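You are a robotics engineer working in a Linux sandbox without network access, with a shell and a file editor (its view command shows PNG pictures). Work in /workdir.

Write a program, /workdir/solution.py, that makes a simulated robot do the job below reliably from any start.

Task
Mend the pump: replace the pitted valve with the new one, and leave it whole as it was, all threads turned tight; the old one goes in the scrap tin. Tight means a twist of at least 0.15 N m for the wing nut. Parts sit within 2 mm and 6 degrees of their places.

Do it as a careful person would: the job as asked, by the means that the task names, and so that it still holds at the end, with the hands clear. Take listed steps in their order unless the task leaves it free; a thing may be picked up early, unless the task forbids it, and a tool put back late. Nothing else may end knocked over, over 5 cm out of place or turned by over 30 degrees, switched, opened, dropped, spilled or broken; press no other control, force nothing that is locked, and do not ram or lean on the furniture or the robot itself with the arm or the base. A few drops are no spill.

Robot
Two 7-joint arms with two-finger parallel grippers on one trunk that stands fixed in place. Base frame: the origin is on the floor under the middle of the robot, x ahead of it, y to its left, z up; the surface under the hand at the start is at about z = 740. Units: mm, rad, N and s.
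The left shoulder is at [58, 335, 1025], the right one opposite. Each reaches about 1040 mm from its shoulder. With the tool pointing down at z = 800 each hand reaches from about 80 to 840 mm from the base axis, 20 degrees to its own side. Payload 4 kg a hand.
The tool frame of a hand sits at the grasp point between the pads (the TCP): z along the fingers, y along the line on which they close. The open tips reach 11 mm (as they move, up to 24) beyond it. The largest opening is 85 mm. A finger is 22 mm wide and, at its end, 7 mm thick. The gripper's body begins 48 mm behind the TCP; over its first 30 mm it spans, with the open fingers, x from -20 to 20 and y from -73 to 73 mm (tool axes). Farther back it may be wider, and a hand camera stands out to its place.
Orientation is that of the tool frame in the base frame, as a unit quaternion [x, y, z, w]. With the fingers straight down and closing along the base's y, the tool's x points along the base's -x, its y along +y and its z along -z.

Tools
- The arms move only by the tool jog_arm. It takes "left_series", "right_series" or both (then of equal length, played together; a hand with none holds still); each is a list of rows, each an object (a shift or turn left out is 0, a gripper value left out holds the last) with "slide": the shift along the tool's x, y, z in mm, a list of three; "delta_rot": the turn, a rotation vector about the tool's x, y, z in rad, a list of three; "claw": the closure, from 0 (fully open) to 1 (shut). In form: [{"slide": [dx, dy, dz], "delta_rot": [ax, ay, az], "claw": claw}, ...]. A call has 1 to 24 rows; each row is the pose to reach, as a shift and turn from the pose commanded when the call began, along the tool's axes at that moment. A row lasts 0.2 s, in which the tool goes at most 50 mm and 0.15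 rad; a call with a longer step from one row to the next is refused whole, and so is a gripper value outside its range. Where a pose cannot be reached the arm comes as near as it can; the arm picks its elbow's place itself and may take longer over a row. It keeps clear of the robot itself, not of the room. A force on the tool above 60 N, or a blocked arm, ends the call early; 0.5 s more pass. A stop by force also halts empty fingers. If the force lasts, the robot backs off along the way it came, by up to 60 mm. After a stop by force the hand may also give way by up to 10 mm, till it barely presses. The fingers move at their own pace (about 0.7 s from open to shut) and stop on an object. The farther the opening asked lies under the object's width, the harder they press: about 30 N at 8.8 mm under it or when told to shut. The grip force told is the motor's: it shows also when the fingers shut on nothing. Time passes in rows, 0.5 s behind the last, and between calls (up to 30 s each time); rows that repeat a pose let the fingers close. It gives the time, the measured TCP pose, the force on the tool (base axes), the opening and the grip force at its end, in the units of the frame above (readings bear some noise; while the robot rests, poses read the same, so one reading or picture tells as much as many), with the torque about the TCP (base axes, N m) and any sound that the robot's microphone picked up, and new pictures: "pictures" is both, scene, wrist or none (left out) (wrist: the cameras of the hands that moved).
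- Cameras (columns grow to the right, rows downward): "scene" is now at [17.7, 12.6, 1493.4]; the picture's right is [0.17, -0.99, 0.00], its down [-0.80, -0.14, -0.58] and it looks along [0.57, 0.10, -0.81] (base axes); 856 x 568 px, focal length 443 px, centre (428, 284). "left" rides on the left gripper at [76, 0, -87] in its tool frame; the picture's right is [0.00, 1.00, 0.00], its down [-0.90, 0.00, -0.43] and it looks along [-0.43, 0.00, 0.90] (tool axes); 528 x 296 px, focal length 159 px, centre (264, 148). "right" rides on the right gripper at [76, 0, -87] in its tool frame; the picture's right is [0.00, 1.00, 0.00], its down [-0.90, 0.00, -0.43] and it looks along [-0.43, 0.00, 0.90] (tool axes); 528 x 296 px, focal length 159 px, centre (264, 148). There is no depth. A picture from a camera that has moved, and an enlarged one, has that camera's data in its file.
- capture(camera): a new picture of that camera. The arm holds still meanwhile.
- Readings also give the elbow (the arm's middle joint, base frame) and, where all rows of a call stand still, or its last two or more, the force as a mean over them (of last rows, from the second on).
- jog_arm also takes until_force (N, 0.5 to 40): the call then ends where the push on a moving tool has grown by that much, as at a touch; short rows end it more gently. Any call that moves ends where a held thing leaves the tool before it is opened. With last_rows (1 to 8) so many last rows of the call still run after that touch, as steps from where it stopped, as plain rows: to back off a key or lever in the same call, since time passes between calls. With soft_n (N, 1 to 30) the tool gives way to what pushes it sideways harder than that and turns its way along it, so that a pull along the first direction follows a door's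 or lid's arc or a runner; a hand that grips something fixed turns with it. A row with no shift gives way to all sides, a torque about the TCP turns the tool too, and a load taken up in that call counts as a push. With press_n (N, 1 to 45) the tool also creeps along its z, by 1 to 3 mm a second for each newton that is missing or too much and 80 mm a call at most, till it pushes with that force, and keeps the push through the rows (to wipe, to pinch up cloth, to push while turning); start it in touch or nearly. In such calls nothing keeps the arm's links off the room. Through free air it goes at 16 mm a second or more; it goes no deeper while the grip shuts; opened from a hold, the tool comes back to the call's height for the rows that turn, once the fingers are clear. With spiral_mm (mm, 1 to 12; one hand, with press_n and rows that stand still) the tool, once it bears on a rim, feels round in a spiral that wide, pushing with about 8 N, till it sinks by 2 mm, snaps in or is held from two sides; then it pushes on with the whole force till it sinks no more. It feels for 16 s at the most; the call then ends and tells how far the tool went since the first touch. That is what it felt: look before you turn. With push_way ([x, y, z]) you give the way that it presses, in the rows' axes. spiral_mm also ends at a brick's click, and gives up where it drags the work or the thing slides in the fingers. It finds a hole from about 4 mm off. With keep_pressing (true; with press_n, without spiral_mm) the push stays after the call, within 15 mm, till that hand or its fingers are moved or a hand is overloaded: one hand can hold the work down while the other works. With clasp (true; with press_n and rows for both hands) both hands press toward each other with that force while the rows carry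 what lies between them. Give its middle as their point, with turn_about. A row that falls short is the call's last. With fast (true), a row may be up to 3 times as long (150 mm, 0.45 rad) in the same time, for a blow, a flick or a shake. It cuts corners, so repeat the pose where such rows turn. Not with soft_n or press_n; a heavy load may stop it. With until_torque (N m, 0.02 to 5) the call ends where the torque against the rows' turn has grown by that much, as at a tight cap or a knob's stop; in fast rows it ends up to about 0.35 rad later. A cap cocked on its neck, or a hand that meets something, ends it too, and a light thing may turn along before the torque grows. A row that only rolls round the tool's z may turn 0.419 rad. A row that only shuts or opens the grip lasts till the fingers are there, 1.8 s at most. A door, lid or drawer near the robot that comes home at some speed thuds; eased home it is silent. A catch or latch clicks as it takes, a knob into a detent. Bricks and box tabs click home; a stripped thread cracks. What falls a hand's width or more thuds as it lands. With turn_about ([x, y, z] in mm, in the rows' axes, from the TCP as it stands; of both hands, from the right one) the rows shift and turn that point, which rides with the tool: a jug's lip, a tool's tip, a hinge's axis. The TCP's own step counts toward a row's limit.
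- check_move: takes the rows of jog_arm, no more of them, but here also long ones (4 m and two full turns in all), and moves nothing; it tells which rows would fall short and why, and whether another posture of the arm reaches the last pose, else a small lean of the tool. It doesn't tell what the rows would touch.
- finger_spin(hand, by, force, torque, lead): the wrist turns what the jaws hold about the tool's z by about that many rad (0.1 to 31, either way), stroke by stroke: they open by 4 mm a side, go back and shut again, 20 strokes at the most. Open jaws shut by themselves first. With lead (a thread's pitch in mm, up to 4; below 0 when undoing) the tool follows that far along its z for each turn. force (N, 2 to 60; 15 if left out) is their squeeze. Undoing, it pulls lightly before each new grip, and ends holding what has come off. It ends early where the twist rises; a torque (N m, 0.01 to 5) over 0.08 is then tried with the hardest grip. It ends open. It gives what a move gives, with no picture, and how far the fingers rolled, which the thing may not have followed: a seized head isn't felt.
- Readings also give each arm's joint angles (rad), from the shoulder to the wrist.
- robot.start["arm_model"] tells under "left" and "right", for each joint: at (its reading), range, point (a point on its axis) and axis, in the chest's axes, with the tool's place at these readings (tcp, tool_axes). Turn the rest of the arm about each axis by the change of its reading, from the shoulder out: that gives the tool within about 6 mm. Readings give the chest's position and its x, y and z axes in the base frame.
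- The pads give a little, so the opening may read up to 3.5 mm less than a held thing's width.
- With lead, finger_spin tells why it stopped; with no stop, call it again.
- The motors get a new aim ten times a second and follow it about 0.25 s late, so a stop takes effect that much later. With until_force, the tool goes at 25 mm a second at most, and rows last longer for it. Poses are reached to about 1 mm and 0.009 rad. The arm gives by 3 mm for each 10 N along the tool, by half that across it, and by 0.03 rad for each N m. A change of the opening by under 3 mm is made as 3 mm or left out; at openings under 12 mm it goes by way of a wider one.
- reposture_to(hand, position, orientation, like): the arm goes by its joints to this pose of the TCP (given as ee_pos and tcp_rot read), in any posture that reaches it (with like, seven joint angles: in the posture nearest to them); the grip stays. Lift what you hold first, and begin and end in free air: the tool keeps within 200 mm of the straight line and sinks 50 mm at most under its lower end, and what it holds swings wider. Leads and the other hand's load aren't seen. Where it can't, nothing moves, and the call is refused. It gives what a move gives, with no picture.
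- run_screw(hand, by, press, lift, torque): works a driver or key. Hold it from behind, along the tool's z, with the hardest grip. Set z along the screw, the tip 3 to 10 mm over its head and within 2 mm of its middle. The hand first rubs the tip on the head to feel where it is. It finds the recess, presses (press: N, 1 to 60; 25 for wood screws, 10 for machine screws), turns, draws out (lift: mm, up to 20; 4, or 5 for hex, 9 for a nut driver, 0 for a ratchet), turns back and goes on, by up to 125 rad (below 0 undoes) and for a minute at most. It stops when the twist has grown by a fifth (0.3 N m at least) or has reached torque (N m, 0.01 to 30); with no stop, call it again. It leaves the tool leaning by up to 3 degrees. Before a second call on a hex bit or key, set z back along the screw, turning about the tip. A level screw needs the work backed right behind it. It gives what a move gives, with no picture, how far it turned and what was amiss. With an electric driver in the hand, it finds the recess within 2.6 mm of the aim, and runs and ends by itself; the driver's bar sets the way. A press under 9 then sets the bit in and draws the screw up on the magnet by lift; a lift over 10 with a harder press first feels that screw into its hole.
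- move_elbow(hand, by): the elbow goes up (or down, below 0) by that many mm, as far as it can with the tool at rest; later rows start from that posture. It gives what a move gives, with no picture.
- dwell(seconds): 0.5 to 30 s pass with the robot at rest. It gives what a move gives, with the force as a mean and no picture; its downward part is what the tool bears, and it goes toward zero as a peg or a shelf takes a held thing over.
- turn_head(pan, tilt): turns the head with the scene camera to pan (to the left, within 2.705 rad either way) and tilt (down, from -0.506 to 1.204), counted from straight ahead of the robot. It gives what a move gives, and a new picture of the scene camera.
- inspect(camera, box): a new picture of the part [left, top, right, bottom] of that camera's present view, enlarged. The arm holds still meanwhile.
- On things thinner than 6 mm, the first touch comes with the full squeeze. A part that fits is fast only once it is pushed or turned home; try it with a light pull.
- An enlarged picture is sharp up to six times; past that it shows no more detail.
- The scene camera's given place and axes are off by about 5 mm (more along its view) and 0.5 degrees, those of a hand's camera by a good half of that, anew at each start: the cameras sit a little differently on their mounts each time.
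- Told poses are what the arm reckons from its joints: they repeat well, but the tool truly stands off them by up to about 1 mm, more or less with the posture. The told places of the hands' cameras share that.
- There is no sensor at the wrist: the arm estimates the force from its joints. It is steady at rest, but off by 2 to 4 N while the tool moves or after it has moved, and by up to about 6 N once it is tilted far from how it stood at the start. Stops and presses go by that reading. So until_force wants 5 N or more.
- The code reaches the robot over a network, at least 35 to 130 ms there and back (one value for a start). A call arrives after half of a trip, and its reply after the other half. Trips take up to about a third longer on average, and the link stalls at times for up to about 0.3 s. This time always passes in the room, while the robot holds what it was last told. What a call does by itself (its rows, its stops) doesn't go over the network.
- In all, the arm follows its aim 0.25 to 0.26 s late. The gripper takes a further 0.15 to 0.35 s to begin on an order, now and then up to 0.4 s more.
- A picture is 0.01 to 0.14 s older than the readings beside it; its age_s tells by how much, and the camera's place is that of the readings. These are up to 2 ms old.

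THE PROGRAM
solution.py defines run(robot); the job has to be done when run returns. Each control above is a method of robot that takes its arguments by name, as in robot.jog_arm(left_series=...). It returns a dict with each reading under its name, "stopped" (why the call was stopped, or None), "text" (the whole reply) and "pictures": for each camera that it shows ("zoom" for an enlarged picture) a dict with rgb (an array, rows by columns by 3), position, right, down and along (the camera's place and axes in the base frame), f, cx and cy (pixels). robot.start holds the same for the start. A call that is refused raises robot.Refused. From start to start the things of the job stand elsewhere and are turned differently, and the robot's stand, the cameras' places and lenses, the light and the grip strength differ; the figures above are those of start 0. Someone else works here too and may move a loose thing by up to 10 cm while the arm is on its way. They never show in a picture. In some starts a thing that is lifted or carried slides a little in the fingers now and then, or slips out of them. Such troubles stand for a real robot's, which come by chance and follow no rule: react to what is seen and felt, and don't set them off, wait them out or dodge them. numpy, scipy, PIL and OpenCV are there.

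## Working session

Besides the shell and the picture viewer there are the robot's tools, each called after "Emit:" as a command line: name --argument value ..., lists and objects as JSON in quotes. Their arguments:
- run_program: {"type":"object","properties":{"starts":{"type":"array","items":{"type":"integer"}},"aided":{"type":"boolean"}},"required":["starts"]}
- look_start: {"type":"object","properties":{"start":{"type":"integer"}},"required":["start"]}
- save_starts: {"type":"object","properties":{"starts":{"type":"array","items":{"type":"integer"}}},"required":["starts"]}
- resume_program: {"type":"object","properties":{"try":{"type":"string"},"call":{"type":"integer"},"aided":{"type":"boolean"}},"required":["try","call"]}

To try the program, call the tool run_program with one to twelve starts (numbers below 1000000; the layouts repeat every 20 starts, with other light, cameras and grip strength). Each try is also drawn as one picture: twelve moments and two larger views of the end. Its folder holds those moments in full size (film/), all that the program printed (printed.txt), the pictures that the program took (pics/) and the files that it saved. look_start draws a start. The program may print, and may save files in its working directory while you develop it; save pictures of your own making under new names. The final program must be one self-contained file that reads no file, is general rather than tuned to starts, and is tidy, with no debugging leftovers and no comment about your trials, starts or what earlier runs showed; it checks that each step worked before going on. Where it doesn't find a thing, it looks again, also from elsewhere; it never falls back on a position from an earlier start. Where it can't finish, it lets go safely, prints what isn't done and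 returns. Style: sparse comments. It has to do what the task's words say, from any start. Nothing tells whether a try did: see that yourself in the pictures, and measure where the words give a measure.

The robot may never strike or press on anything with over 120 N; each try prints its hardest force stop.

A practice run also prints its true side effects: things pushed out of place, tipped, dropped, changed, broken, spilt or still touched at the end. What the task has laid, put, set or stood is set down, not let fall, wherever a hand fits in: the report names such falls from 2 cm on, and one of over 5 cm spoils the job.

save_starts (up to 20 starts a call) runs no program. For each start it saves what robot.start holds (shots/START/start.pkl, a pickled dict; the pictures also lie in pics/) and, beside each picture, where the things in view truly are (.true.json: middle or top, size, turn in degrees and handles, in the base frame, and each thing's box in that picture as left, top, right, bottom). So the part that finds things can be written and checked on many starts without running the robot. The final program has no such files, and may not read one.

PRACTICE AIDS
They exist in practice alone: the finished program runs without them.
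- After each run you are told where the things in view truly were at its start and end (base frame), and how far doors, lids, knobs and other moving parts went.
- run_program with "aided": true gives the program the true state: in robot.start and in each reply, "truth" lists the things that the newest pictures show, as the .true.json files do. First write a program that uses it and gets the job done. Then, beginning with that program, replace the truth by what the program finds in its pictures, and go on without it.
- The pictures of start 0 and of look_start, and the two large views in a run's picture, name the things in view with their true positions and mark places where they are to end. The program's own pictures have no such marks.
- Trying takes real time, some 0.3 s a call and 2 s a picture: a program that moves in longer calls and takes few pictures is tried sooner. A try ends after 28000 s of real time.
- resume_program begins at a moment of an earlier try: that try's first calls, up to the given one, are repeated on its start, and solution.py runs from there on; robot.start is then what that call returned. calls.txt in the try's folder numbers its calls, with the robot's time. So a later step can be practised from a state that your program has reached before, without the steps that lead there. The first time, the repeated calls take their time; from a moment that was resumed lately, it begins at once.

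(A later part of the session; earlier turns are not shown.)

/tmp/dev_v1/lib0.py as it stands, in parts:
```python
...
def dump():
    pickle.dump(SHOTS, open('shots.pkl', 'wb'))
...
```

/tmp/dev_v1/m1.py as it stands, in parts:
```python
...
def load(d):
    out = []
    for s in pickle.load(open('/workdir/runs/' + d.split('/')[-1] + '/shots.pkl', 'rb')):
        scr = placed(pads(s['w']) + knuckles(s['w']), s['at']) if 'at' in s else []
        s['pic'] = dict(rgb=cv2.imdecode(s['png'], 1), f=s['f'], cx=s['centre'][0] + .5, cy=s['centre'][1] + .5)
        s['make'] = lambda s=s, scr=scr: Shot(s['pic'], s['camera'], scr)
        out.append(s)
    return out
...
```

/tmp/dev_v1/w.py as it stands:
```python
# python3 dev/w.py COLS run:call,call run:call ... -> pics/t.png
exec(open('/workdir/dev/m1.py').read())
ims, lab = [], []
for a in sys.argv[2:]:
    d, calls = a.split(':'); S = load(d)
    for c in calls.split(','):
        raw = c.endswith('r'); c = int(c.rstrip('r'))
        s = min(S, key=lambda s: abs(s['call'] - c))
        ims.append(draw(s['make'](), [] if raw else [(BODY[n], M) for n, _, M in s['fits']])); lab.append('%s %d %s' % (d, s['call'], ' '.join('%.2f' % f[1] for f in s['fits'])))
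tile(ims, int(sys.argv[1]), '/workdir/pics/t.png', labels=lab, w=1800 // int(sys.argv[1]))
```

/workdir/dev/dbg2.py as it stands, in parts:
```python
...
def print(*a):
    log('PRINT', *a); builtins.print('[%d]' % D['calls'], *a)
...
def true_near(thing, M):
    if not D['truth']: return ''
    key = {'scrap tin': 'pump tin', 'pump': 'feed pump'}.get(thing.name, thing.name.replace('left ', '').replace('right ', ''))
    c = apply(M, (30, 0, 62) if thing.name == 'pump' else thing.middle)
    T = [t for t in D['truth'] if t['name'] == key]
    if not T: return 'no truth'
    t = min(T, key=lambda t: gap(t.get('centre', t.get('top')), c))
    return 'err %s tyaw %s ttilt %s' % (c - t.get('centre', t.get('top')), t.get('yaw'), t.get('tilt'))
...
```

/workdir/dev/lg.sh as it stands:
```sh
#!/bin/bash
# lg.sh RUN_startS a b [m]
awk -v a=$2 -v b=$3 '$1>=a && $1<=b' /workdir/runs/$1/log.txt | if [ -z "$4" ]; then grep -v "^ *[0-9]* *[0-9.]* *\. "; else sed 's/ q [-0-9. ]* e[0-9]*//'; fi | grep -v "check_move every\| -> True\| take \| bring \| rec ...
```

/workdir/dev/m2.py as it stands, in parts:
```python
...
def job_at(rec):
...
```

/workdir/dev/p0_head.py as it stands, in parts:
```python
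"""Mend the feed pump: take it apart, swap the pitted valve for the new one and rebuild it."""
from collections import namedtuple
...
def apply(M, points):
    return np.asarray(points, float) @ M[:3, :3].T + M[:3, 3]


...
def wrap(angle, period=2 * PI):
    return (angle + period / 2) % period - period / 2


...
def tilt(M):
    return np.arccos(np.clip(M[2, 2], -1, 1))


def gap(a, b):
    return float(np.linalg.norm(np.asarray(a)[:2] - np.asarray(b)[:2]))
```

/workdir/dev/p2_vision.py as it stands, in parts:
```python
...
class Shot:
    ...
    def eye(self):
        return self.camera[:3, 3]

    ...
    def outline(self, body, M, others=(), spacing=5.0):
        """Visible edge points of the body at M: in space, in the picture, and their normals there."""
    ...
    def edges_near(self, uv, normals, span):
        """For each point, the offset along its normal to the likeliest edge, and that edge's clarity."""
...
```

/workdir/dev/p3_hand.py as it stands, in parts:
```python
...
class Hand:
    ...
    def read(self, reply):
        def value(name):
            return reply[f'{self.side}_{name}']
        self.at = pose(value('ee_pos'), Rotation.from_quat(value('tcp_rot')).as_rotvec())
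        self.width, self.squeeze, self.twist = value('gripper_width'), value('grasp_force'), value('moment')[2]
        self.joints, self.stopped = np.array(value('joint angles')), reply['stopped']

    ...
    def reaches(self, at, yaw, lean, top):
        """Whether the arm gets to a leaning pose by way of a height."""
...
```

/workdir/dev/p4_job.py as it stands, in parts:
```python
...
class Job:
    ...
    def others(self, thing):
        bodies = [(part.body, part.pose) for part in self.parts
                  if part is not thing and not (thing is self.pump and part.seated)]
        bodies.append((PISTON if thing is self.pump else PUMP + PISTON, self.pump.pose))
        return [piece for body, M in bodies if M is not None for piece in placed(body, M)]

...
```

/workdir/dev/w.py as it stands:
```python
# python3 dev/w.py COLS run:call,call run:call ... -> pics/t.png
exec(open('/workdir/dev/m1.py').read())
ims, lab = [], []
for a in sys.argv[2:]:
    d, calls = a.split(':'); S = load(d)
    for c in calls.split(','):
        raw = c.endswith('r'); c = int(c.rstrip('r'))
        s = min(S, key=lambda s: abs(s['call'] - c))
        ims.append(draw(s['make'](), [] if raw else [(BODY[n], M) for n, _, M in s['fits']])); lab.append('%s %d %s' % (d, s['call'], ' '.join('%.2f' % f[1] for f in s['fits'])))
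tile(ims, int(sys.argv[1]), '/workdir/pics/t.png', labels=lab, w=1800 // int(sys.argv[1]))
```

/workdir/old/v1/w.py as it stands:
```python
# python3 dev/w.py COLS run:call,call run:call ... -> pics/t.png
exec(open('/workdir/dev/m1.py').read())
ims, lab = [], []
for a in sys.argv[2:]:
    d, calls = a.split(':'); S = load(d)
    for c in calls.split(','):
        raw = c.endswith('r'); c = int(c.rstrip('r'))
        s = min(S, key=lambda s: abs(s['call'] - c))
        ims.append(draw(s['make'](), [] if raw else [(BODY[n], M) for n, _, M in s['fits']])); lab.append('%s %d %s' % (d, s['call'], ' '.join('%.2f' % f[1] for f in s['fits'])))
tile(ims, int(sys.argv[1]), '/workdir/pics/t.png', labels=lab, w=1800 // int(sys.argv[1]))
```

View /workdir/pics/t.png

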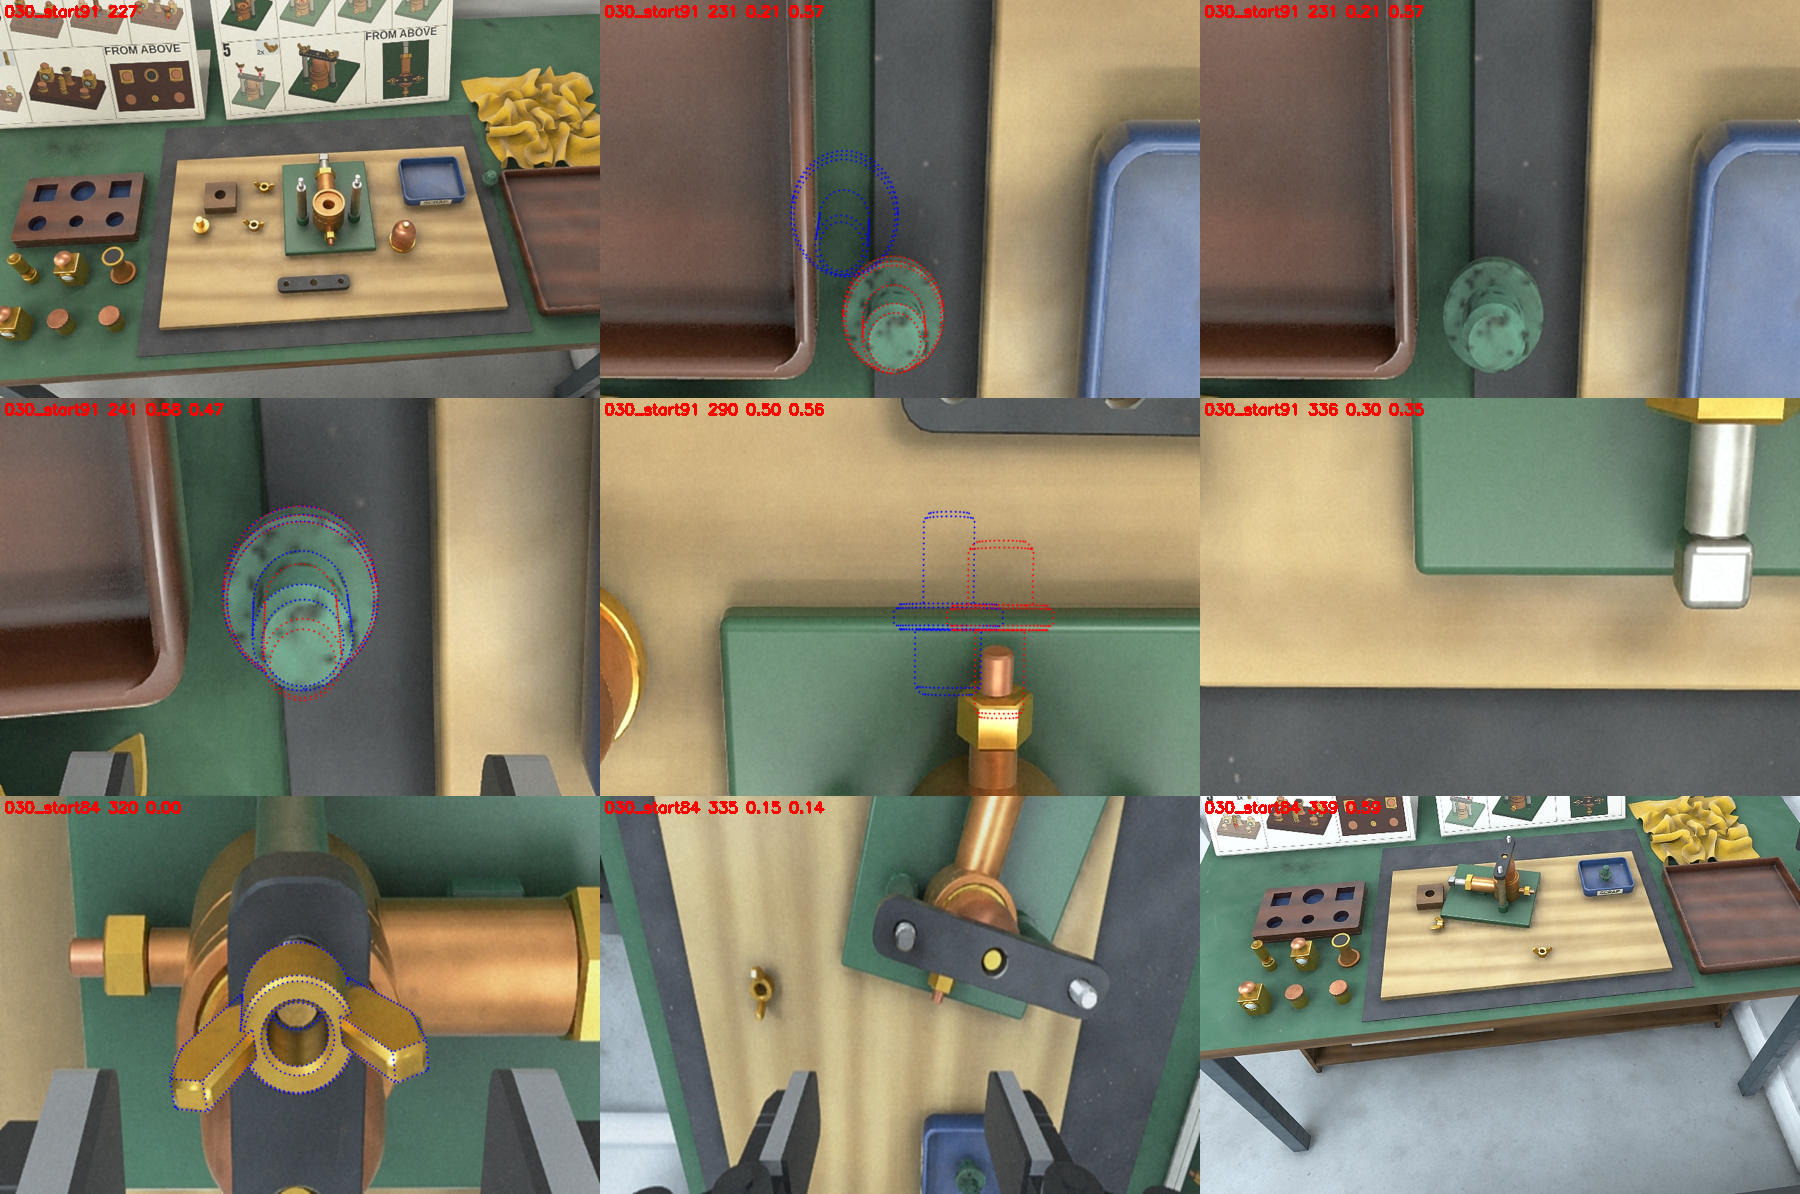

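```bash
cd /workdir; dev/lg.sh 030_start81 230 275 m | grep -v "follow_up\|^[0-9 .]*-> (0" | tail -48; dev/lg.sh 030_start117 120 140 | tail -20; python3 dev/w.py 3 030_start81:241r,247,249,256 030_start117:128r,134
```

```text
 240 459.8 find new valve
 240 459.8 changes new valve
 241 463.0 . r 12 [ 480.7 -470.6 1000.2] y-0.59 w 55.6 F [-0.2, 2.2, 0.9] M 0.19 
 242 463.0 -> ([515.5 0.3 798.5] h-0.00 t0.0 [608.3 188.2 756.1] h0.00 t0.0 [486.4 -0.5 756.1] h0.00 t0.0 [441.6 440.1 756.1] h0.00 t0.0)
 243 466.9 . l 12 [515.1 2. 941.1] y-0.00 w 56.0 F [0.9, 1.3, -1.0] M 0.09 
 244 466.9 * follow new valve 0.23 [515.9 -4.6 799.9] h-0.00 t0.0 err [-103.1 -191.6 50.9] tyaw 31.0 ttilt 111
 244 466.9 * match new valve 0.39 [486.5 -9.7 781.1] h0.31 t46.4 err [-120.1 -192.7 26.6] tyaw 31.0 ttilt 111
 245 476.9 . l 6 [608. 189.4 940.4] y-0.00 w 56.0 F [2.4, 0.9, -0.6] M 0.14 
 246 476.9 * follow new valve 0.21 [605.9 183.4 755.6] h0.00 t0.0 err [-13.1 -3.6 6.6] tyaw 31.0 ttilt 111
 246 476.9 * match new valve 0.66 [629.3 199.9 772.4] h-2.20 t111.8 err [ 0.4 -0.6 -1.3] tyaw 31.0 ttilt 111
 247 482.9 . l 6 [485.9 -0.9 941.2] y-0.00 w 56.0 F [1.0, 0.2, 0.7] M 0.01 
 248 482.9 * follow new valve 0.29 [485.3 -0.2 755.8] h0.00 t0.0 err [-133.7 -187.2 6.8] tyaw 31.0 ttilt 111
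 248 482.9 * match new valve 0.20 [473.1 3.1 762.1] h0.00 t0.0 err [-145.9 -183.9 13.1] tyaw 31.0 ttilt 111
 249 488.6 . l 12 [441.9 438.2 940.6] y-0.00 w 56.0 F [2.4, 0.6, -1.8] M -0.08 
 250 488.6 * follow new valve 0.28 [448.5 445.7 755.8] h0.00 t0.0 err [-170.5 258.7 6.8] tyaw 31.0 ttilt 111
 250 488.6 * match new valve 0.32 [469.5 448.7 774.2] h1.10 t169.6 err [-148. 264.5 -10.5] tyaw 31.0 ttilt 111
 251 494.0 . l move_elbow [441.9 438.2 940.7] y-0.00 w 56.0 F [2.4, 0.6, -1.8] M -0.09 left hand out of reach, approached as far as the arm can: row 1
 252 497.0 . l 8 [619.8 189. 941.8] y-0.00 w 56.0 F [1.9, 0.4, -0.9] M -0.07 
 253 497.0 * follow new valve 0.66 [629.5 199.9 773. ] h-2.20 t111.8 err [ 0.6 -0.6 -0.6] tyaw 31.0 ttilt 111
 253 497.0 -> ([621. 188.3 783.6] 0.94 0 26 42 True 0.00)
 254 500.2 . l 8 [620.7 188.3 940.1] y0.94 w 42.0 F [1.3, 1.1, -1.7] M -0.06 
 255 501.4 . l 3 [620.9 188.3 840.4] y0.94 w 42.0 F [2.1, -0.6, 0.5] M 0.09 
 256 501.4 * follow new valve 0.75 [629.2 199.9 774.2] h-2.20 t111.6 err [ 0.4 -0.6 0.6] tyaw 31.0 ttilt 111
 256 501.4 -> ([620.7 188.3 784.9] 0.94 0 26 42 True 0.00)
 257 502.5 . l 1 [620.4 187.6 840.5] y0.94 w 42.0 F [1.3, -0.1, -0.4] M 0.07 
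 258 505.4 . l 12 [620.5 187.8 795.4] y0.94 w 42.0 F [0.7, 0.7, 2.1] M 0.04 TOUCH 12
 259 506.6 . l 3 [620.6 187.9 795.4] y0.94 w 42.0 F [-0.1, 1.0, 1.6] M 0.21 TOUCH 3
 259 506.6 PRINT Trouble: something is in the way of the fingers at the new valve.
 260 508.4 . l 6 [620.8 188.5 821. ] y0.94 w 42.0 F [0.4, 0.8, -0.4] M -0.02 
 261 509.7 . l 4 [620.3 188. 941.1] y0.94 w 42.0 F [2.4, 1.7, -0.2] M -0.13 
 262 512.9 . l 9 [ 481.1 470. 1000.1] y0.60 w 42.0 F [1.2, 1.2, -0.6] M 0.26 
 263 515.8 . r 8 [ 581.3 -175.2 941.2] y0.00 w 55.6 F [-1.7, 1.4, 1.2] M 0.32 
 264 515.8 * follow scrap tin 0.72 [ 582.5 -173.6 754.6] h1.57 t0.0 err [2.5 1.4 6.3] tyaw -90.0 ttilt None
 265 519.9 . r 13 [514.3 1.2 941.7] y-1.57 w 55.6 F [0.2, 0.7, 0.7] M 0.0 
 266 519.9 * follow pump 0.77 [515.1 0.5 755.5] h0.00 t0.0 err [0.1 0.5 0.5] tyaw -90.0 ttilt 0
 266 519.9 put_in new valve
 267 523.8 . r 12 [ 481. -469.5 999.3] y-0.60 w 55.6 F [-0.3, 3.0, 2.0] M 0.2 
 268 527.0 . l 9 [618.5 188. 941.6] y0.00 w 56.0 F [1.1, 0.8, -0.1] M -0.07 
 269 527.0 * follow new valve 0.66 [629.3 200.3 773.8] h-2.21 t111.7 err [ 0.3 -0.1 0.2] tyaw 31.0 ttilt 111
 269 527.0 -> ([619.5 187.1 781.5] 2.51 0 37.66 53.66 False 0.00)
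 270 532.7 . l 20 [619.4 186. 940.8] y-3.77 w 52.8 F [1.5, 2.6, -0.8] M 0.07 
 271 533.9 . l 3 [619.7 186. 841.4] y-3.77 w 52.8 F [1.7, -1.0, -0.1] M -0.01 
 272 533.9 * follow new valve 0.72 [629.2 199.9 774.1] h-2.20 t111.4 err [ 0.3 -0.7 0.5] tyaw 31.0 ttilt 111
 272 533.9 -> ([619.5 186.5 781.8] 2.51 0 37.67 53.67 False 0.00)
 273 535.0 . l 1 [619.4 186.3 841.2] y-3.77 w 52.8 F [2.0, -0.3, 0.1] M 0.07 
 274 537.9 . l 12 [619.8 186.3 793.6] y-3.77 w 53.2 F [0.3, 0.9, 0.7] M -0.02 TOUCH 11
 275 539.0 . l 3 [620. 186.5 793.6] y-3.77 w 52.8 F [0.5, 0.4, -0.4] M -0.03 TOUCH 3
 275 539.0 PRINT Trouble: something is in the way of the fingers at the new valve.
 122 296.4 PRINT Trouble: the right wing nut slipped out of the fingers.
 127 303.6 * follow scrap tin 0.70 [ 584.2 -272.7 754.2] h1.58 t0.0 err [4.2 2.3 6. ] tyaw -90.0 ttilt None
 129 307.1 * follow pump 0.73 [517.1 -98.5 756.3] h0.01 t0.0 err [1.1 1.7 1.3] tyaw -90.0 ttilt 0
 129 307.1 lay_aside right wing nut
 129 307.1 find right wing nut
 129 307.1 changes right wing nut
 131 310.0 -> ([ 517.4 -138.5 870.3] h1.58 t0.0 [754.6 59.8 755.7] h0.00 t0.0 [486.6 -99. 755.7] h0.00 t0.0 [368.3 352.1 755.7] h0.00 t0.0)
 131 310.0 follow_up right wing nut [ 517.4 -138.5 870.3] h1.58 t0.0
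 133 312.4 * follow right wing nut 0.00 [ 515.5 -137. 870.1] h1.31 t0.0 err [ 0.5 -153. 115. ] tyaw -85.0 ttilt 0
 133 312.4 * match right wing nut 0.33 [ 525.2 -117.3 875.1] h-0.00 t57.6 err [ 18.6 -133.3 115.4] tyaw -85.0 ttilt 0
 133 312.4 -> (0.33 [ 525.2 -117.3 875.1] h-0.00 t57.6)
 133 312.4 follow_up right wing nut [754.6 59.8 755.7] h0.00 t0.0
 136 336.7 * follow right wing nut 0.23 [774.7 61. 755.6] h0.02 t0.0 err [ 0.7 1. 17.6] tyaw 81.0 ttilt 90
 136 336.7 * match right wing nut 0.59 [763.1 62.5 750.4] h-0.18 t87.7 err [-1.1 0.7 2.8] tyaw 81.0 ttilt 90
 136 336.7 -> (0.59 [763.1 62.5 750.4] h-0.18 t87.7)
 136 336.7 follow_up right wing nut [486.6 -99. 755.7] h0.00 t0.0
 139 352.4 * follow right wing nut 0.00 [486.6 -99. 755.7] h0.00 t0.0 err [ -28.4 -115. 0.7] tyaw -85.0 ttilt 0
 139 352.4 * match right wing nut 0.39 [470.8 -99.5 789.1] h-0.01 t89.7 err [ -34.3 -115.6 24.1] tyaw -85.0 ttilt 0
 139 352.4 -> (0.39 [470.8 -99.5 789.1] h-0.01 t89.7)
 139 352.4 follow_up right wing nut [368.3 352.1 755.7] h0.00 t0.0
```

View /workdir/pics/t.png

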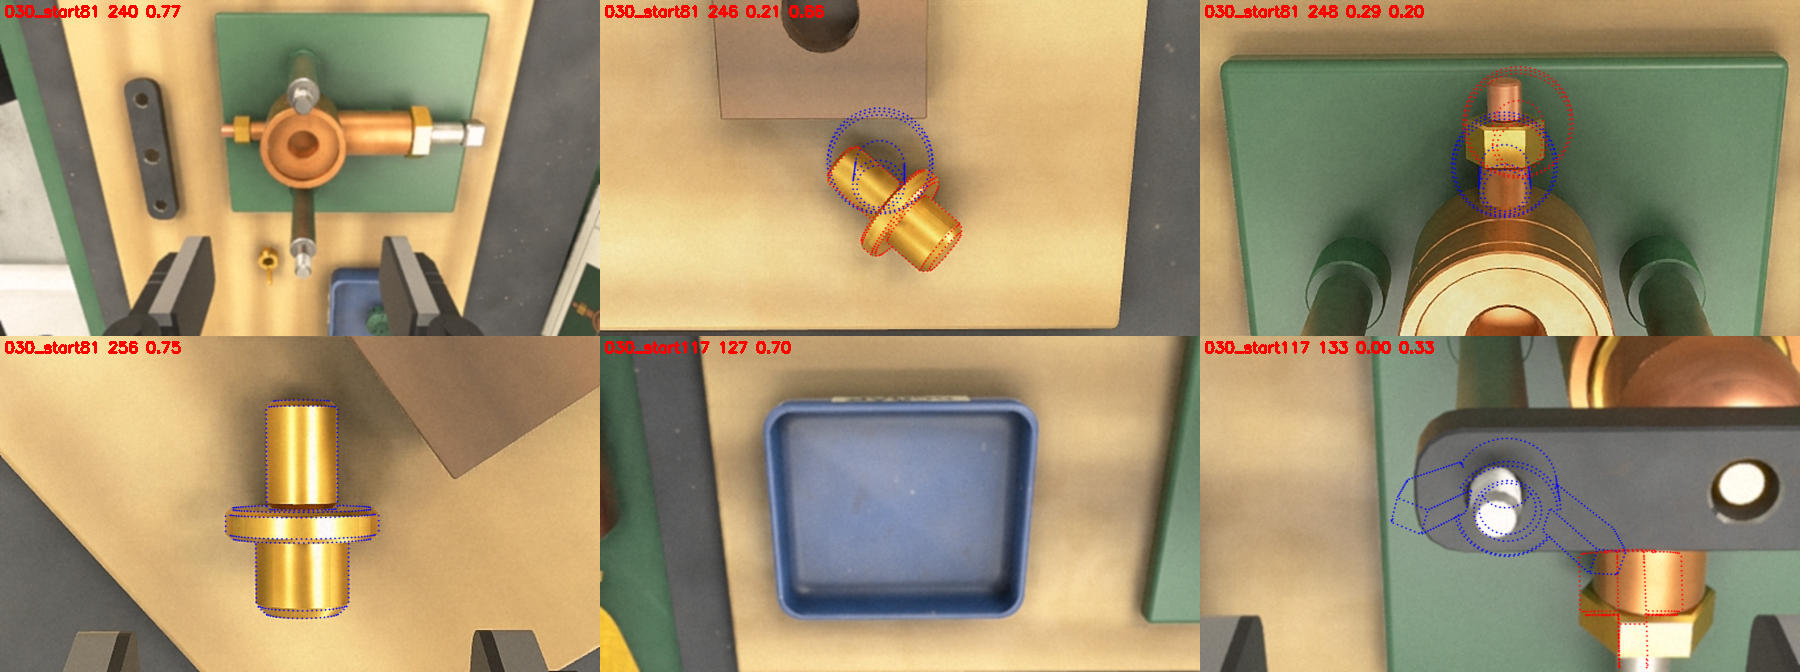

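```bash
cd /workdir; L=runs/028_start$(ls runs | grep 028_start | head -1 | sed 's/028_start//')/log.txt; n=$(grep -n " unscrew" $L | head -1 | cut -d: -f1); sed -n "$n,+60p" $L | sed 's/ q [-0-9. ]* e[0-9]*//; s/  */ /g' | cut -c1-150; grep -n "until_torque" dev/*.py | head
```

```text
 20 41.5 unscrew right left wing nut
 20 41.5 grip_nut right left wing nut 1
 20 41.5 see_nut right left wing nut
 21 43.0 . r 2 [664.7 -8.9 940.1] y-1.57 w 44.4 F [-0.1, 0.2, -2.0] M 0.19 
 22 44.5 . r 1 [664.7 -7.5 930.9] y-1.57 w 44.4 F [-1.6, 1.0, -2.2] M 0.02 
 23 44.5 * nut undone 0.47 err [-0.7 1.3 1. ] tyaw -90.0 ttilt 0
 24 50.1 . r 22 [664.7 -8.1 930.6] y-4.34 w 44.4 F [-1.2, -0.4, -2.1] M 0.17 
 25 51.3 . r 3 [664.4 -8.2 929.7] y1.57 w 44.4 F [-0.4, 0.7, -2.9] M 0.19 
 26 53.3 . r 7 [664.3 -7.6 895.7] y-4.71 w 44.4 F [0.8, 2.9, -0.3] M 0.15 
 27 54.7 . r 1 [664.5 -8.2 896.4] y-4.71 w 16.1 F [0.9, 2.5, -1.1] M 0.12 
 28 58.8 . r 10 [664.7 -9.3 897.1] y-1.08 w 16.1 F [-0.9, -1.6, -1.0] M 0.07 
 29 64.1 . r 11 [664.4 -8.2 896.3] y-4.22 w 16.1 F [-2.9, 1.9, -1.0] M 0.11 
 30 67.6 . r 8 [664.6 -8.9 896.8] y-1.08 w 16.1 F [-1.6, -0.9, -1.7] M 0.06 
 31 73.5 . r 11 [664.5 -8.4 897.5] y-4.22 w 16.1 F [-2.0, -0.1, -1.6] M 0.13 
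 32 77.1 . r 8 [664.9 -9. 898. ] y-1.07 w 16.1 F [-3.4, -3.1, -0.9] M 0.06 
 33 82.7 . r 11 [664.8 -8.4 898.4] y-4.22 w 16.1 F [-1.6, 1.0, -1.1] M 0.13 
 34 86.2 . r 8 [664.6 -8.9 899.1] y-1.07 w 16.1 F [-4.2, 0.7, 1.8] M -0.01 
 35 91.5 . r 11 [664.5 -7.9 898.4] y-4.22 w 16.1 F [-2.4, 0.6, 1.3] M 0.13 
 36 95.1 . r 8 [665.1 -9.3 899.3] y-1.08 w 16.1 F [-3.8, 1.8, -2.1] M 0.04 
 37 100.9 . r 11 [664.8 -8.7 899.3] y-4.22 w 16.1 F [-1.8, 0.8, -1.5] M 0.2 
 38 104.4 . r 8 [664.6 -8.6 900.1] y-1.08 w 16.1 F [-1.8, 1.0, 0.9] M 0.19 
 39 110.1 . r 11 [664.6 -8.2 900.1] y-4.22 w 16.1 F [-0.7, 0.0, -2.4] M 0.16 
 40 113.6 . r 8 [665. -8.8 900.7] y-1.08 w 16.1 F [-1.7, 0.3, 0.6] M 0.15 
 41 120.2 . r 11 [664.5 -7.9 900.6] y-4.22 w 16.1 F [-0.6, 1.2, -0.1] M -0.02 
 42 123.7 . r 8 [664.9 -9. 901.3] y-1.07 w 16.1 F [-2.1, -1.8, -0.1] M 0.09 
 42 123.7 comes_off right
 43 124.5 . r 1 [665. -9. 901.3] y-1.08 w 16.1 F [-0.8, -1.3, -6.1] M 0.14 
 44 125.3 . r 1 [664.9 -9. 901.3] y-1.08 w 16.1 F [-2.3, -2.2, -0.6] M 0.14 
 44 125.3 -> False
 45 131.1 . r 11 [664.6 -8. 901.2] y-4.22 w 16.1 F [-0.7, 0.1, -0.6] M 0.09 
 46 134.6 . r 8 [665.1 -9. 901.8] y-1.07 w 16.1 F [-1.7, -1.0, -1.4] M 0.08 
 46 134.6 comes_off right
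 47 135.4 . r 1 [665.1 -8.9 901.8] y-1.08 w 16.1 F [-1.2, -1.2, -7.4] M 0.12 
 48 136.2 . r 1 [665.1 -8.9 901.8] y-1.08 w 16.1 F [-2.1, -1.8, -2.4] M 0.11 
 48 136.2 -> False
 49 141.9 . r 11 [664.8 -8.1 901.8] y-4.22 w 16.1 F [-0.4, 0.6, 0.3] M 0.08 
 50 145.4 . r 8 [664.7 -8.8 902.6] y-1.07 w 16.1 F [-0.6, 0.1, 1.3] M 0.16 
 50 145.4 comes_off right
 51 146.2 . r 1 [664.7 -8.8 902.6] y-1.08 w 16.1 F [0.2, 0.5, -5.5] M 0.21 
 52 147.7 . r 1 [664.7 -8.8 902.6] y-1.08 w 16.1 F [-1.2, -0.2, 1.8] M 0.2 
 52 147.7 -> False
 53 153.9 . r 11 [665. -8.2 901.2] y-4.22 w 16.1 F [-0.5, 1.3, -1.1] M 0.11 
 54 157.4 . r 8 [664.6 -8.5 902.1] y-1.08 w 16.1 F [1.9, 1.5, -1.2] M -0.04 
 54 157.4 comes_off right
 55 158.2 . r 1 [664.7 -8.5 902.1] y-1.08 w 16.1 F [2.2, 2.3, -7.8] M 0.01 
 56 159.0 . r 1 [664.7 -8.5 902.1] y-1.08 w 16.1 F [0.5, 1.6, -1.1] M 0.01 
 56 159.0 -> False
 57 164.7 . r 11 [664.6 -8. 903.5] y-4.22 w 16.1 F [0.3, 2.9, -1.8] M 0.18 
 58 168.2 . r 8 [665. -8.7 904.1] y-1.08 w 16.1 F [0.1, 1.9, 0.5] M 0.24 
 58 168.2 comes_off right
 59 169.1 . r 1 [664.5 -8. 907.1] y-1.08 w 16.1 F [-1.9, 2.0, -1.4] M 0.2 
 59 169.1 -> True
 60 170.8 . r 6 [664.2 -7.7 932. ] y-1.08 w 16.1 F [-0.5, 2.6, -2.1] M 0.12 
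 61 171.6 . r 1 [663.9 -8.6 940.3] y-1.08 w 16.1 F [-1.0, 1.4, -1.9] M 0.02 
 61 171.6 put_on_board right (right)
 61 171.6 free_spot right 0.00 [-0.1 0. 26.5] h0.00 t179.9 (right)
 62 171.6 -> ([ 616.7 -164.9 755.8] -1.57)
 62 171.6 set_down right [ 616.7 -164.9 755.8] -1.57
 63 174.6 . r 7 [ 617.5 -163.5 940.3] y-1.57 w 16.1 F [-2.3, 2.4, -1.7] M 0.14 
 64 176.2 . r 5 [ 616.5 -165. 836.3] y-1.57 w 16.1 F [0.3, 1.4, -2.0] M 0.2 
 65 176.2 * hold left wing nut True 0.70 [-0.1 0. 26.5] -> [ 0.2 -0. 26.8] pitch 0.1 err [-0.5 1.3 0.5] tyaw -92.0 ttilt 0
dev/e6.py:39:        L.jog([dict(delta_rot=[0, 0, 2 * np.pi * (i + 1) / n]) for i in range(n)], until_torque=0.3, press_n=5); L.say('turned')
dev/e7.py:27:        L.jog([dict(delta_rot=[0, 0, 2 * np.pi * (i + 1) / n]) for i in range(n)], until_torque=0.3, press_n=5); L.say('turned')
dev/e8.py:10:        roll(L, a, until_torque=0.35); L.say('turned')
dev/e9.py:16:        slow(1.0, 24, until_torque=tq); rep('tq %.2f' % tq)
dev/p4_job.py:637:                    free = hand.roll(end - hand.yaw, 0.4 if nut.undone > 2.5 else 0.2, until_torque=0.35)
```

```bash
cd /workdir; cat dev/m1.py dev/m2.py; cat /tmp/p1b.py; cat dev/bench.py; dev/lg.sh 030_start117 140 150 | cut -c1-220
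```

```text
import sys, pickle, glob, json, time
sys.path.insert(0, '/workdir/dev')
exec(''.join(open('/workdir/dev/%s.py' % n).read() for n in ('p0_head', 'p1_shapes', 'p1b_models', 'p2_vision', 'p2b_things', 'p3_hand', 'p4_job')))
from tile import tile
np.set_printoptions(suppress=True, precision=2, linewidth=200)
BODY = {'left wing nut': NUT, 'right wing nut': NUT, 'clamp bar': BAR, 'air vessel': VESSEL, 'pitted valve': VALVE, 'new valve': VALVE, 'pump': PUMP, 'scrap tin': TIN}
def load(d):
    out = []
    for s in pickle.load(open('/workdir/runs/' + d.split('/')[-1] + '/shots.pkl', 'rb')):
        scr = placed(pads(s['w']) + knuckles(s['w']), s['at']) if 'at' in s else []
        s['pic'] = dict(rgb=cv2.imdecode(s['png'], 1), f=s['f'], cx=s['centre'][0] + .5, cy=s['centre'][1] + .5)
        s['make'] = lambda s=s, scr=scr: Shot(s['pic'], s['camera'], scr)
        out.append(s)
    return out
def by_call(d, c): return min(load(d), key=lambda s: abs(s['call'] - c))
def draw(shot, items, k=2, others=()):
    im = cv2.resize(shot.rgb[..., ::-1].copy(), None, fx=k, fy=k, interpolation=cv2.INTER_CUBIC)
    for i, (body, M) in enumerate(items):
        if np.allclose(M, HERE): continue
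        P, uv, n = shot.outline(body, M, others, spacing=4)
        for u, v in (uv + 0.5) * k - 0.5:
            cv2.circle(im, (int(round(u * 16)), int(round(v * 16))), 16, [(255, 0, 0), (0, 0, 255), (255, 0, 255), (255, 255, 0)][i % 4], -1, cv2.LINE_AA, 4)
    return im
exec(open('/workdir/dev/m1.py').read())
class Rb:
    start = pickle.load(open('/workdir/shots/0/start.pkl','rb'))
    class Refused(Exception): pass
    def check_move(self, **k): return dict(text='ok')
def job_at(rec):
    job = Job(Rb())
    things = {t.name: t for t in job.parts + [job.pump, job.tin]}
    for n, M, seated in rec['known']:
        things[n].pose = M
        things[n].seated = bool(seated)
    job.middle = job.pump.pose[:3, 3].copy(); job.reseat()
    return job, things
exec(open('/tmp/p1.py').read().split("for part in (job.nuts[0]")[0])
job.rake = lambda h, p: print('   RAKE')
for p in job.parts: p.seated = False; p.pose = None
job.reseat()
v = job.new
def u(part, tl, head, c):
    part.pose = pose(job.middle + c) @ spin(head) @ pitch(np.radians(tl)) @ pose(-part.middle)
    hand = job.hand_for(part.centre + (0,0,150)); t0 = time.process_time()
    try:
        p = job.best_pick(hand, part)
        print(part.name, tl, head, c, 'at', p.at - part.centre, 'yaw %.2f lean %.2f w %.1f open %.1f sq %d short %.1f cpu %.1f' % (*p[1:], time.process_time() - t0))
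    except Trouble as e: print(part.name, tl, head, c, e)
    part.pose = None
for z in (63.5, 65):
  for head in (0.3, 0.9, 1.5, 2.95): u(v, 88, head, (1, 1, z))
u(v, 179, 0, (0,0,62)); u(v, 60, 0.5, (3,0,66)); u(v, 120, 1.5, (0,3,66))
u(job.vessel, 35, -0.2, (-10,-31,115)); u(job.vessel, 90, 0, (5,0,82)); u(job.vessel, 90, 1.57, (0,0,82)); u(job.vessel, 25, 1.0, (3,5,88))
for xy in ((-78,-22), (-72,-22), (-68,0)): t(job.bar, 0, 1.57, xy)
# recall of Thing.match on recorded pictures of dropped parts. python3 dev/bench.py [build] [-v]
exec(open('/workdir/dev/m2.py').read())
from multiprocessing import Pool
cv2.setNumThreads(1)
def key(n): return n.replace('left ', '').replace('right ', '')
def build():
    cases = []
    for d in sorted(glob.glob('/workdir/runs/026_*')):
        S = load(d)
        for i, s in enumerate(S):
            if s['tag'] == 'near' and s['c'][2] > 700:
                T = [t for t in s['truth'] if t['name'] == key(s['part'])]
                if not T: continue
                t = min(T, key=lambda t: gap(t['centre'], s['c']))
                cases.append(dict(s, d=d[-11:], t=t, name=s['part'], known=[x for x in S[:i] if x['tag'] == 'after'][-1]['known']))
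    for d in sorted(glob.glob('/workdir/runs/0[23]*')):
        if int(d.split('/')[-1][:3]) < 29: continue
        seen = []
        for s in load(d):
            if s['tag'] == 'scene' or not s['fits'] or 'known' not in s or not s['truth']: continue
            n = s['fits'][0][0]
            if n in ('pump', 'scrap tin') or s.get('held') or s['at'][2, 3] < 925: continue
            sh = s['make']()
            if sh.scale(sh.on_level(sh.size / 2, 780)) < 1.5: continue
            for t in s['truth']:
                if t['name'] == key(n) and (t.get('tilt', 0) > 10) and all(gap(t['centre'], c) > 4 for c in seen):
                    if (abs(sh.project(np.array(t['centre'])) - sh.size / 2) < sh.size / 2 - 20 * sh.scale(t['centre'])).all():
                        seen.append(t['centre']); cases.append(dict(s, d=d[-11:], t=t, name=n))
    for c in cases: c.pop('make'); c.pop('png'); c.pop('truth')
    pickle.dump(cases, open('/tmp/cases.pkl', 'wb')); print(len(cases))
def one(i):
    c = CASES[i]; job, T = job_at(c); part = T[c['name']]; part.seated = False; job.reseat()
    sh = Shot(c['pic'], c['camera'], placed(pads(c['w']) + knuckles(c['w']), c['at']))
    centre = np.array(c['t']['centre']); rng = np.random.default_rng(i); t0 = time.process_time()
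    high = centre[2] - job.floor > 45
    part.pose = pose(np.append(centre[:2] + rng.normal(0, 6, 2), centre[2] + rng.normal(0, 10) if high else job.floor + part.middle[2]) - part.middle)
    if high and gap(centre, (job.pump.pose @ part.seat)[:3, 3]) < 20: part.pose = job.pump.pose @ part.seat
    sc, M = part.match(sh, part.centre, 28, job.others(part), job.levels(part), True)
    e = apply(M, part.middle) - centre; dt = np.degrees(tilt(M)) - c['t'].get('tilt', 0)
    if part is job.bar: dt = wrap(dt, 180)
    ok = sc > SEEN and np.hypot(*e[:2]) < 7 and abs(e[2]) < 10 and abs(dt) < 15
    return ok, sc, time.process_time() - t0, '%s %3d %-6s at %s T%3s | %.2f e%s dt %d' % (c['d'], c['call'], c['name'].split()[-1], (centre - job.middle).round(), c['t'].get('tilt'), sc, e.round(), dt)
if 'build' in sys.argv: build()
CASES = pickle.load(open('/tmp/cases.pkl', 'rb'))
if __name__ == '__main__':
    with Pool() as p: R = p.map(one, range(len(CASES)), 1)
    for i, r in enumerate(R):
        if not r[0] or '-v' in sys.argv: print(i, r[3])
    print('ok %d of %d, sure %d, cpu %.1f max %.1f' % (sum(r[0] for r in R), len(R), sum(r[0] and r[1] > SURE for r in R), np.mean([r[2] for r in R]), max(r[2] for r in R)))
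 142 361.5 * follow right wing nut 0.23 [372.5 336. 755.7] h-0.05 t0.0 err [-142.5 320. 0.7] tyaw -85.0 ttilt 0
 142 361.5 * match right wing nut 0.50 [361.6 351.1 749.9] h-0.00 t73.3 err [-143.9 335.1 -12.3] tyaw -85.0 ttilt 0
 142 361.5 -> (0.50 [361.6 351.1 749.9] h-0.00 t73.3)
 144 374.4 * follow right wing nut 0.57 [762.9 62.4 750.2] h-0.17 t87.9 err [-1.3 0.7 2.6] tyaw 81.0 ttilt 90
 144 374.4 * match right wing nut 0.58 [763.3 62.5 749.6] h-0.18 t88.2 err [-0.9 0.7 1.9] tyaw 81.0 ttilt 90
 145 374.4 -> ([763.4 56.2 764.2] 0.21 -0.79 32.72 38.72 False 0.00)
 149 383.1 * follow right wing nut 0.51 [762.8 61.5 749.7] h-0.15 t85.6 err [-1.4 -0.1 2.5] tyaw 81.0 ttilt 90
 149 383.1 * match right wing nut 0.59 [763.4 61.6 749.7] h-0.16 t89.7 err [-0.7 0.1 1.8] tyaw 81.0 ttilt 90
 150 383.1 check_move left hand would fall short: row 1, 2 (row 1: joint 4 at its end (1 is at the shoulder); short by 2.0 mm and 0.087 rad; another posture of the arm reaches the last pose)
```

```bash
mkdir -p /workdir/old/v3 && cp /workdir/dev/p*.py /workdir/old/v3/; cd /workdir
cat > /tmp/sc.py <<'E'
exec(open('/workdir/dev/m2.py').read())
from multiprocessing import Pool
cv2.setNumThreads(1)
def key(n): return {'scrap tin': 'pump tin', 'pump': 'feed pump'}.get(n, n.replace('left ', '').replace('right ', ''))
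def one(d):
    out = []
    for s in load(d):
        if s['tag'] == 'scene' or not s['fits'] or 'known' not in s or not s['truth'] or s.get('held'): continue
        job, T = job_at(s); sh = None
        for n, sc, M in s['fits']:
            if sc < 0.38 or n in ('pump', 'scrap tin'): continue
            sh = sh or s['make'](); part = T[n]
            P, uv, nr = sh.outline(part.body, M, job.others(part))
            if len(P) < 15: continue
            off, cl = sh.edges_near(uv, nr, 2.5); w = cl * np.exp(-(off / 2) ** 2)
            c = apply(M, part.middle)
            tt = [t for t in s['truth'] if t['name'] == key(n)]
            lab = 'none'
            if tt:
                t = min(tt, key=lambda t: gap(t['centre'], c)); dt = np.degrees(tilt(M)) - t.get('tilt', 0)
                if part is job.bar: dt = wrap(dt, 180)
                lab = 'true' if gap(t['centre'], c) < 6 and abs(dt) < 15 else 'near' if gap(t['centre'], c) < 15 else 'false'
            out.append(dict(d=d[-11:], call=s['call'], n=key(n), sc=sc, lab=lab, w=w, nr=nr, uv=uv, c=c - job.middle, tilt=np.degrees(tilt(M))))
    return out
ds = [d for d in sorted(glob.glob('/workdir/runs/0[23]*')) if int(d.split('/')[-1][:3]) >= 28]
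with Pool() as p: R = sum(p.map(one, ds, 1), [])
pickle.dump(R, open('/tmp/sc.pkl', 'wb')); print(len(R))
E
time python3 /tmp/sc.py
cat > /tmp/sc2.py <<'E'
import pickle, numpy as np, scipy.linalg as sl
R = pickle.load(open('/tmp/sc.pkl', 'rb'))
for r in R:
    n, w = r['nr'], r['w']
    lam = sl.eigvalsh((n.T * w) @ n, n.T @ n + 1e-6 * np.eye(2))
    k = r['sc'] / w.mean()
    r['geo'] = np.sqrt(max(lam[0], 0) * lam[1]) * k; r['low'] = lam[0] * k
for name in sorted({r['n'] for r in R}):
    for lab in ('true', 'near', 'false', 'none'):
        X = [r for r in R if r['n'] == name and r['lab'] == lab]
        if not X: continue
        print('%-13s %-5s %4d' % (name, lab, len(X)), *['| %s %s' % (k, np.round(np.percentile([r[k] for r in X], [0, 3, 50, 90, 100]), 2)) for k in ('sc', 'geo', 'low')])
E
python3 /tmp/sc2.py
```

```text
1426
air vessel    true   182 | sc [0.48 0.63 0.73 0.76 0.78] | geo [0.47 0.64 0.73 0.76 0.78] | low [0.43 0.56 0.7  0.75 0.78]
air vessel    false   12 | sc [0.38 0.39 0.52 0.64 0.67] | geo [0.36 0.37 0.52 0.64 0.67] | low [0.27 0.29 0.47 0.63 0.66]
clamp bar     true   192 | sc [0.67 0.8  0.87 0.89 0.91] | geo [0.54 0.8  0.85 0.88 0.9 ] | low [0.38 0.73 0.81 0.85 0.88]
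clamp bar     near     2 | sc [0.42 0.43 0.61 0.77 0.81] | geo [0.33 0.34 0.55 0.73 0.77] | low [0.23 0.25 0.47 0.66 0.71]
clamp bar     false   26 | sc [0.39 0.39 0.73 0.74 0.74] | geo [0.02 0.02 0.24 0.4  0.49] | low [0.   0.   0.07 0.34 0.45]
new valve     true   183 | sc [0.63 0.66 0.77 0.83 0.89] | geo [0.67 0.69 0.76 0.82 0.88] | low [0.55 0.6  0.74 0.79 0.86]
new valve     false   52 | sc [0.38 0.39 0.57 0.63 0.66] | geo [0.19 0.2  0.55 0.6  0.61] | low [0.07 0.08 0.47 0.53 0.56]
pitted valve  true   158 | sc [0.46 0.56 0.62 0.67 0.74] | geo [0.51 0.56 0.63 0.68 0.79] | low [0.41 0.5  0.59 0.65 0.71]
pitted valve  near     4 | sc [0.38 0.38 0.42 0.45 0.45] | geo [0.4  0.4  0.43 0.45 0.45] | low [0.33 0.33 0.4  0.42 0.43]
pitted valve  none    64 | sc [0.38 0.39 0.5  0.55 0.6 ] | geo [0.12 0.13 0.17 0.2  0.28] | low [0.03 0.03 0.05 0.07 0.13]
wing nut      true   470 | sc [0.38 0.42 0.69 0.73 0.8 ] | geo [0.39 0.42 0.67 0.71 0.78] | low [0.25 0.36 0.59 0.65 0.72]
wing nut      near    14 | sc [0.44 0.45 0.48 0.61 0.68] | geo [0.3  0.34 0.47 0.61 0.67] | low [0.16 0.22 0.42 0.58 0.61]
wing nut      false   67 | sc [0.38 0.38 0.44 0.6  0.82] | geo [0.21 0.26 0.4  0.54 0.81] | low [0.09 0.11 0.31 0.49 0.78]
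real	0m41.037s
user	1m12.204s
sys	0m5.775s
```

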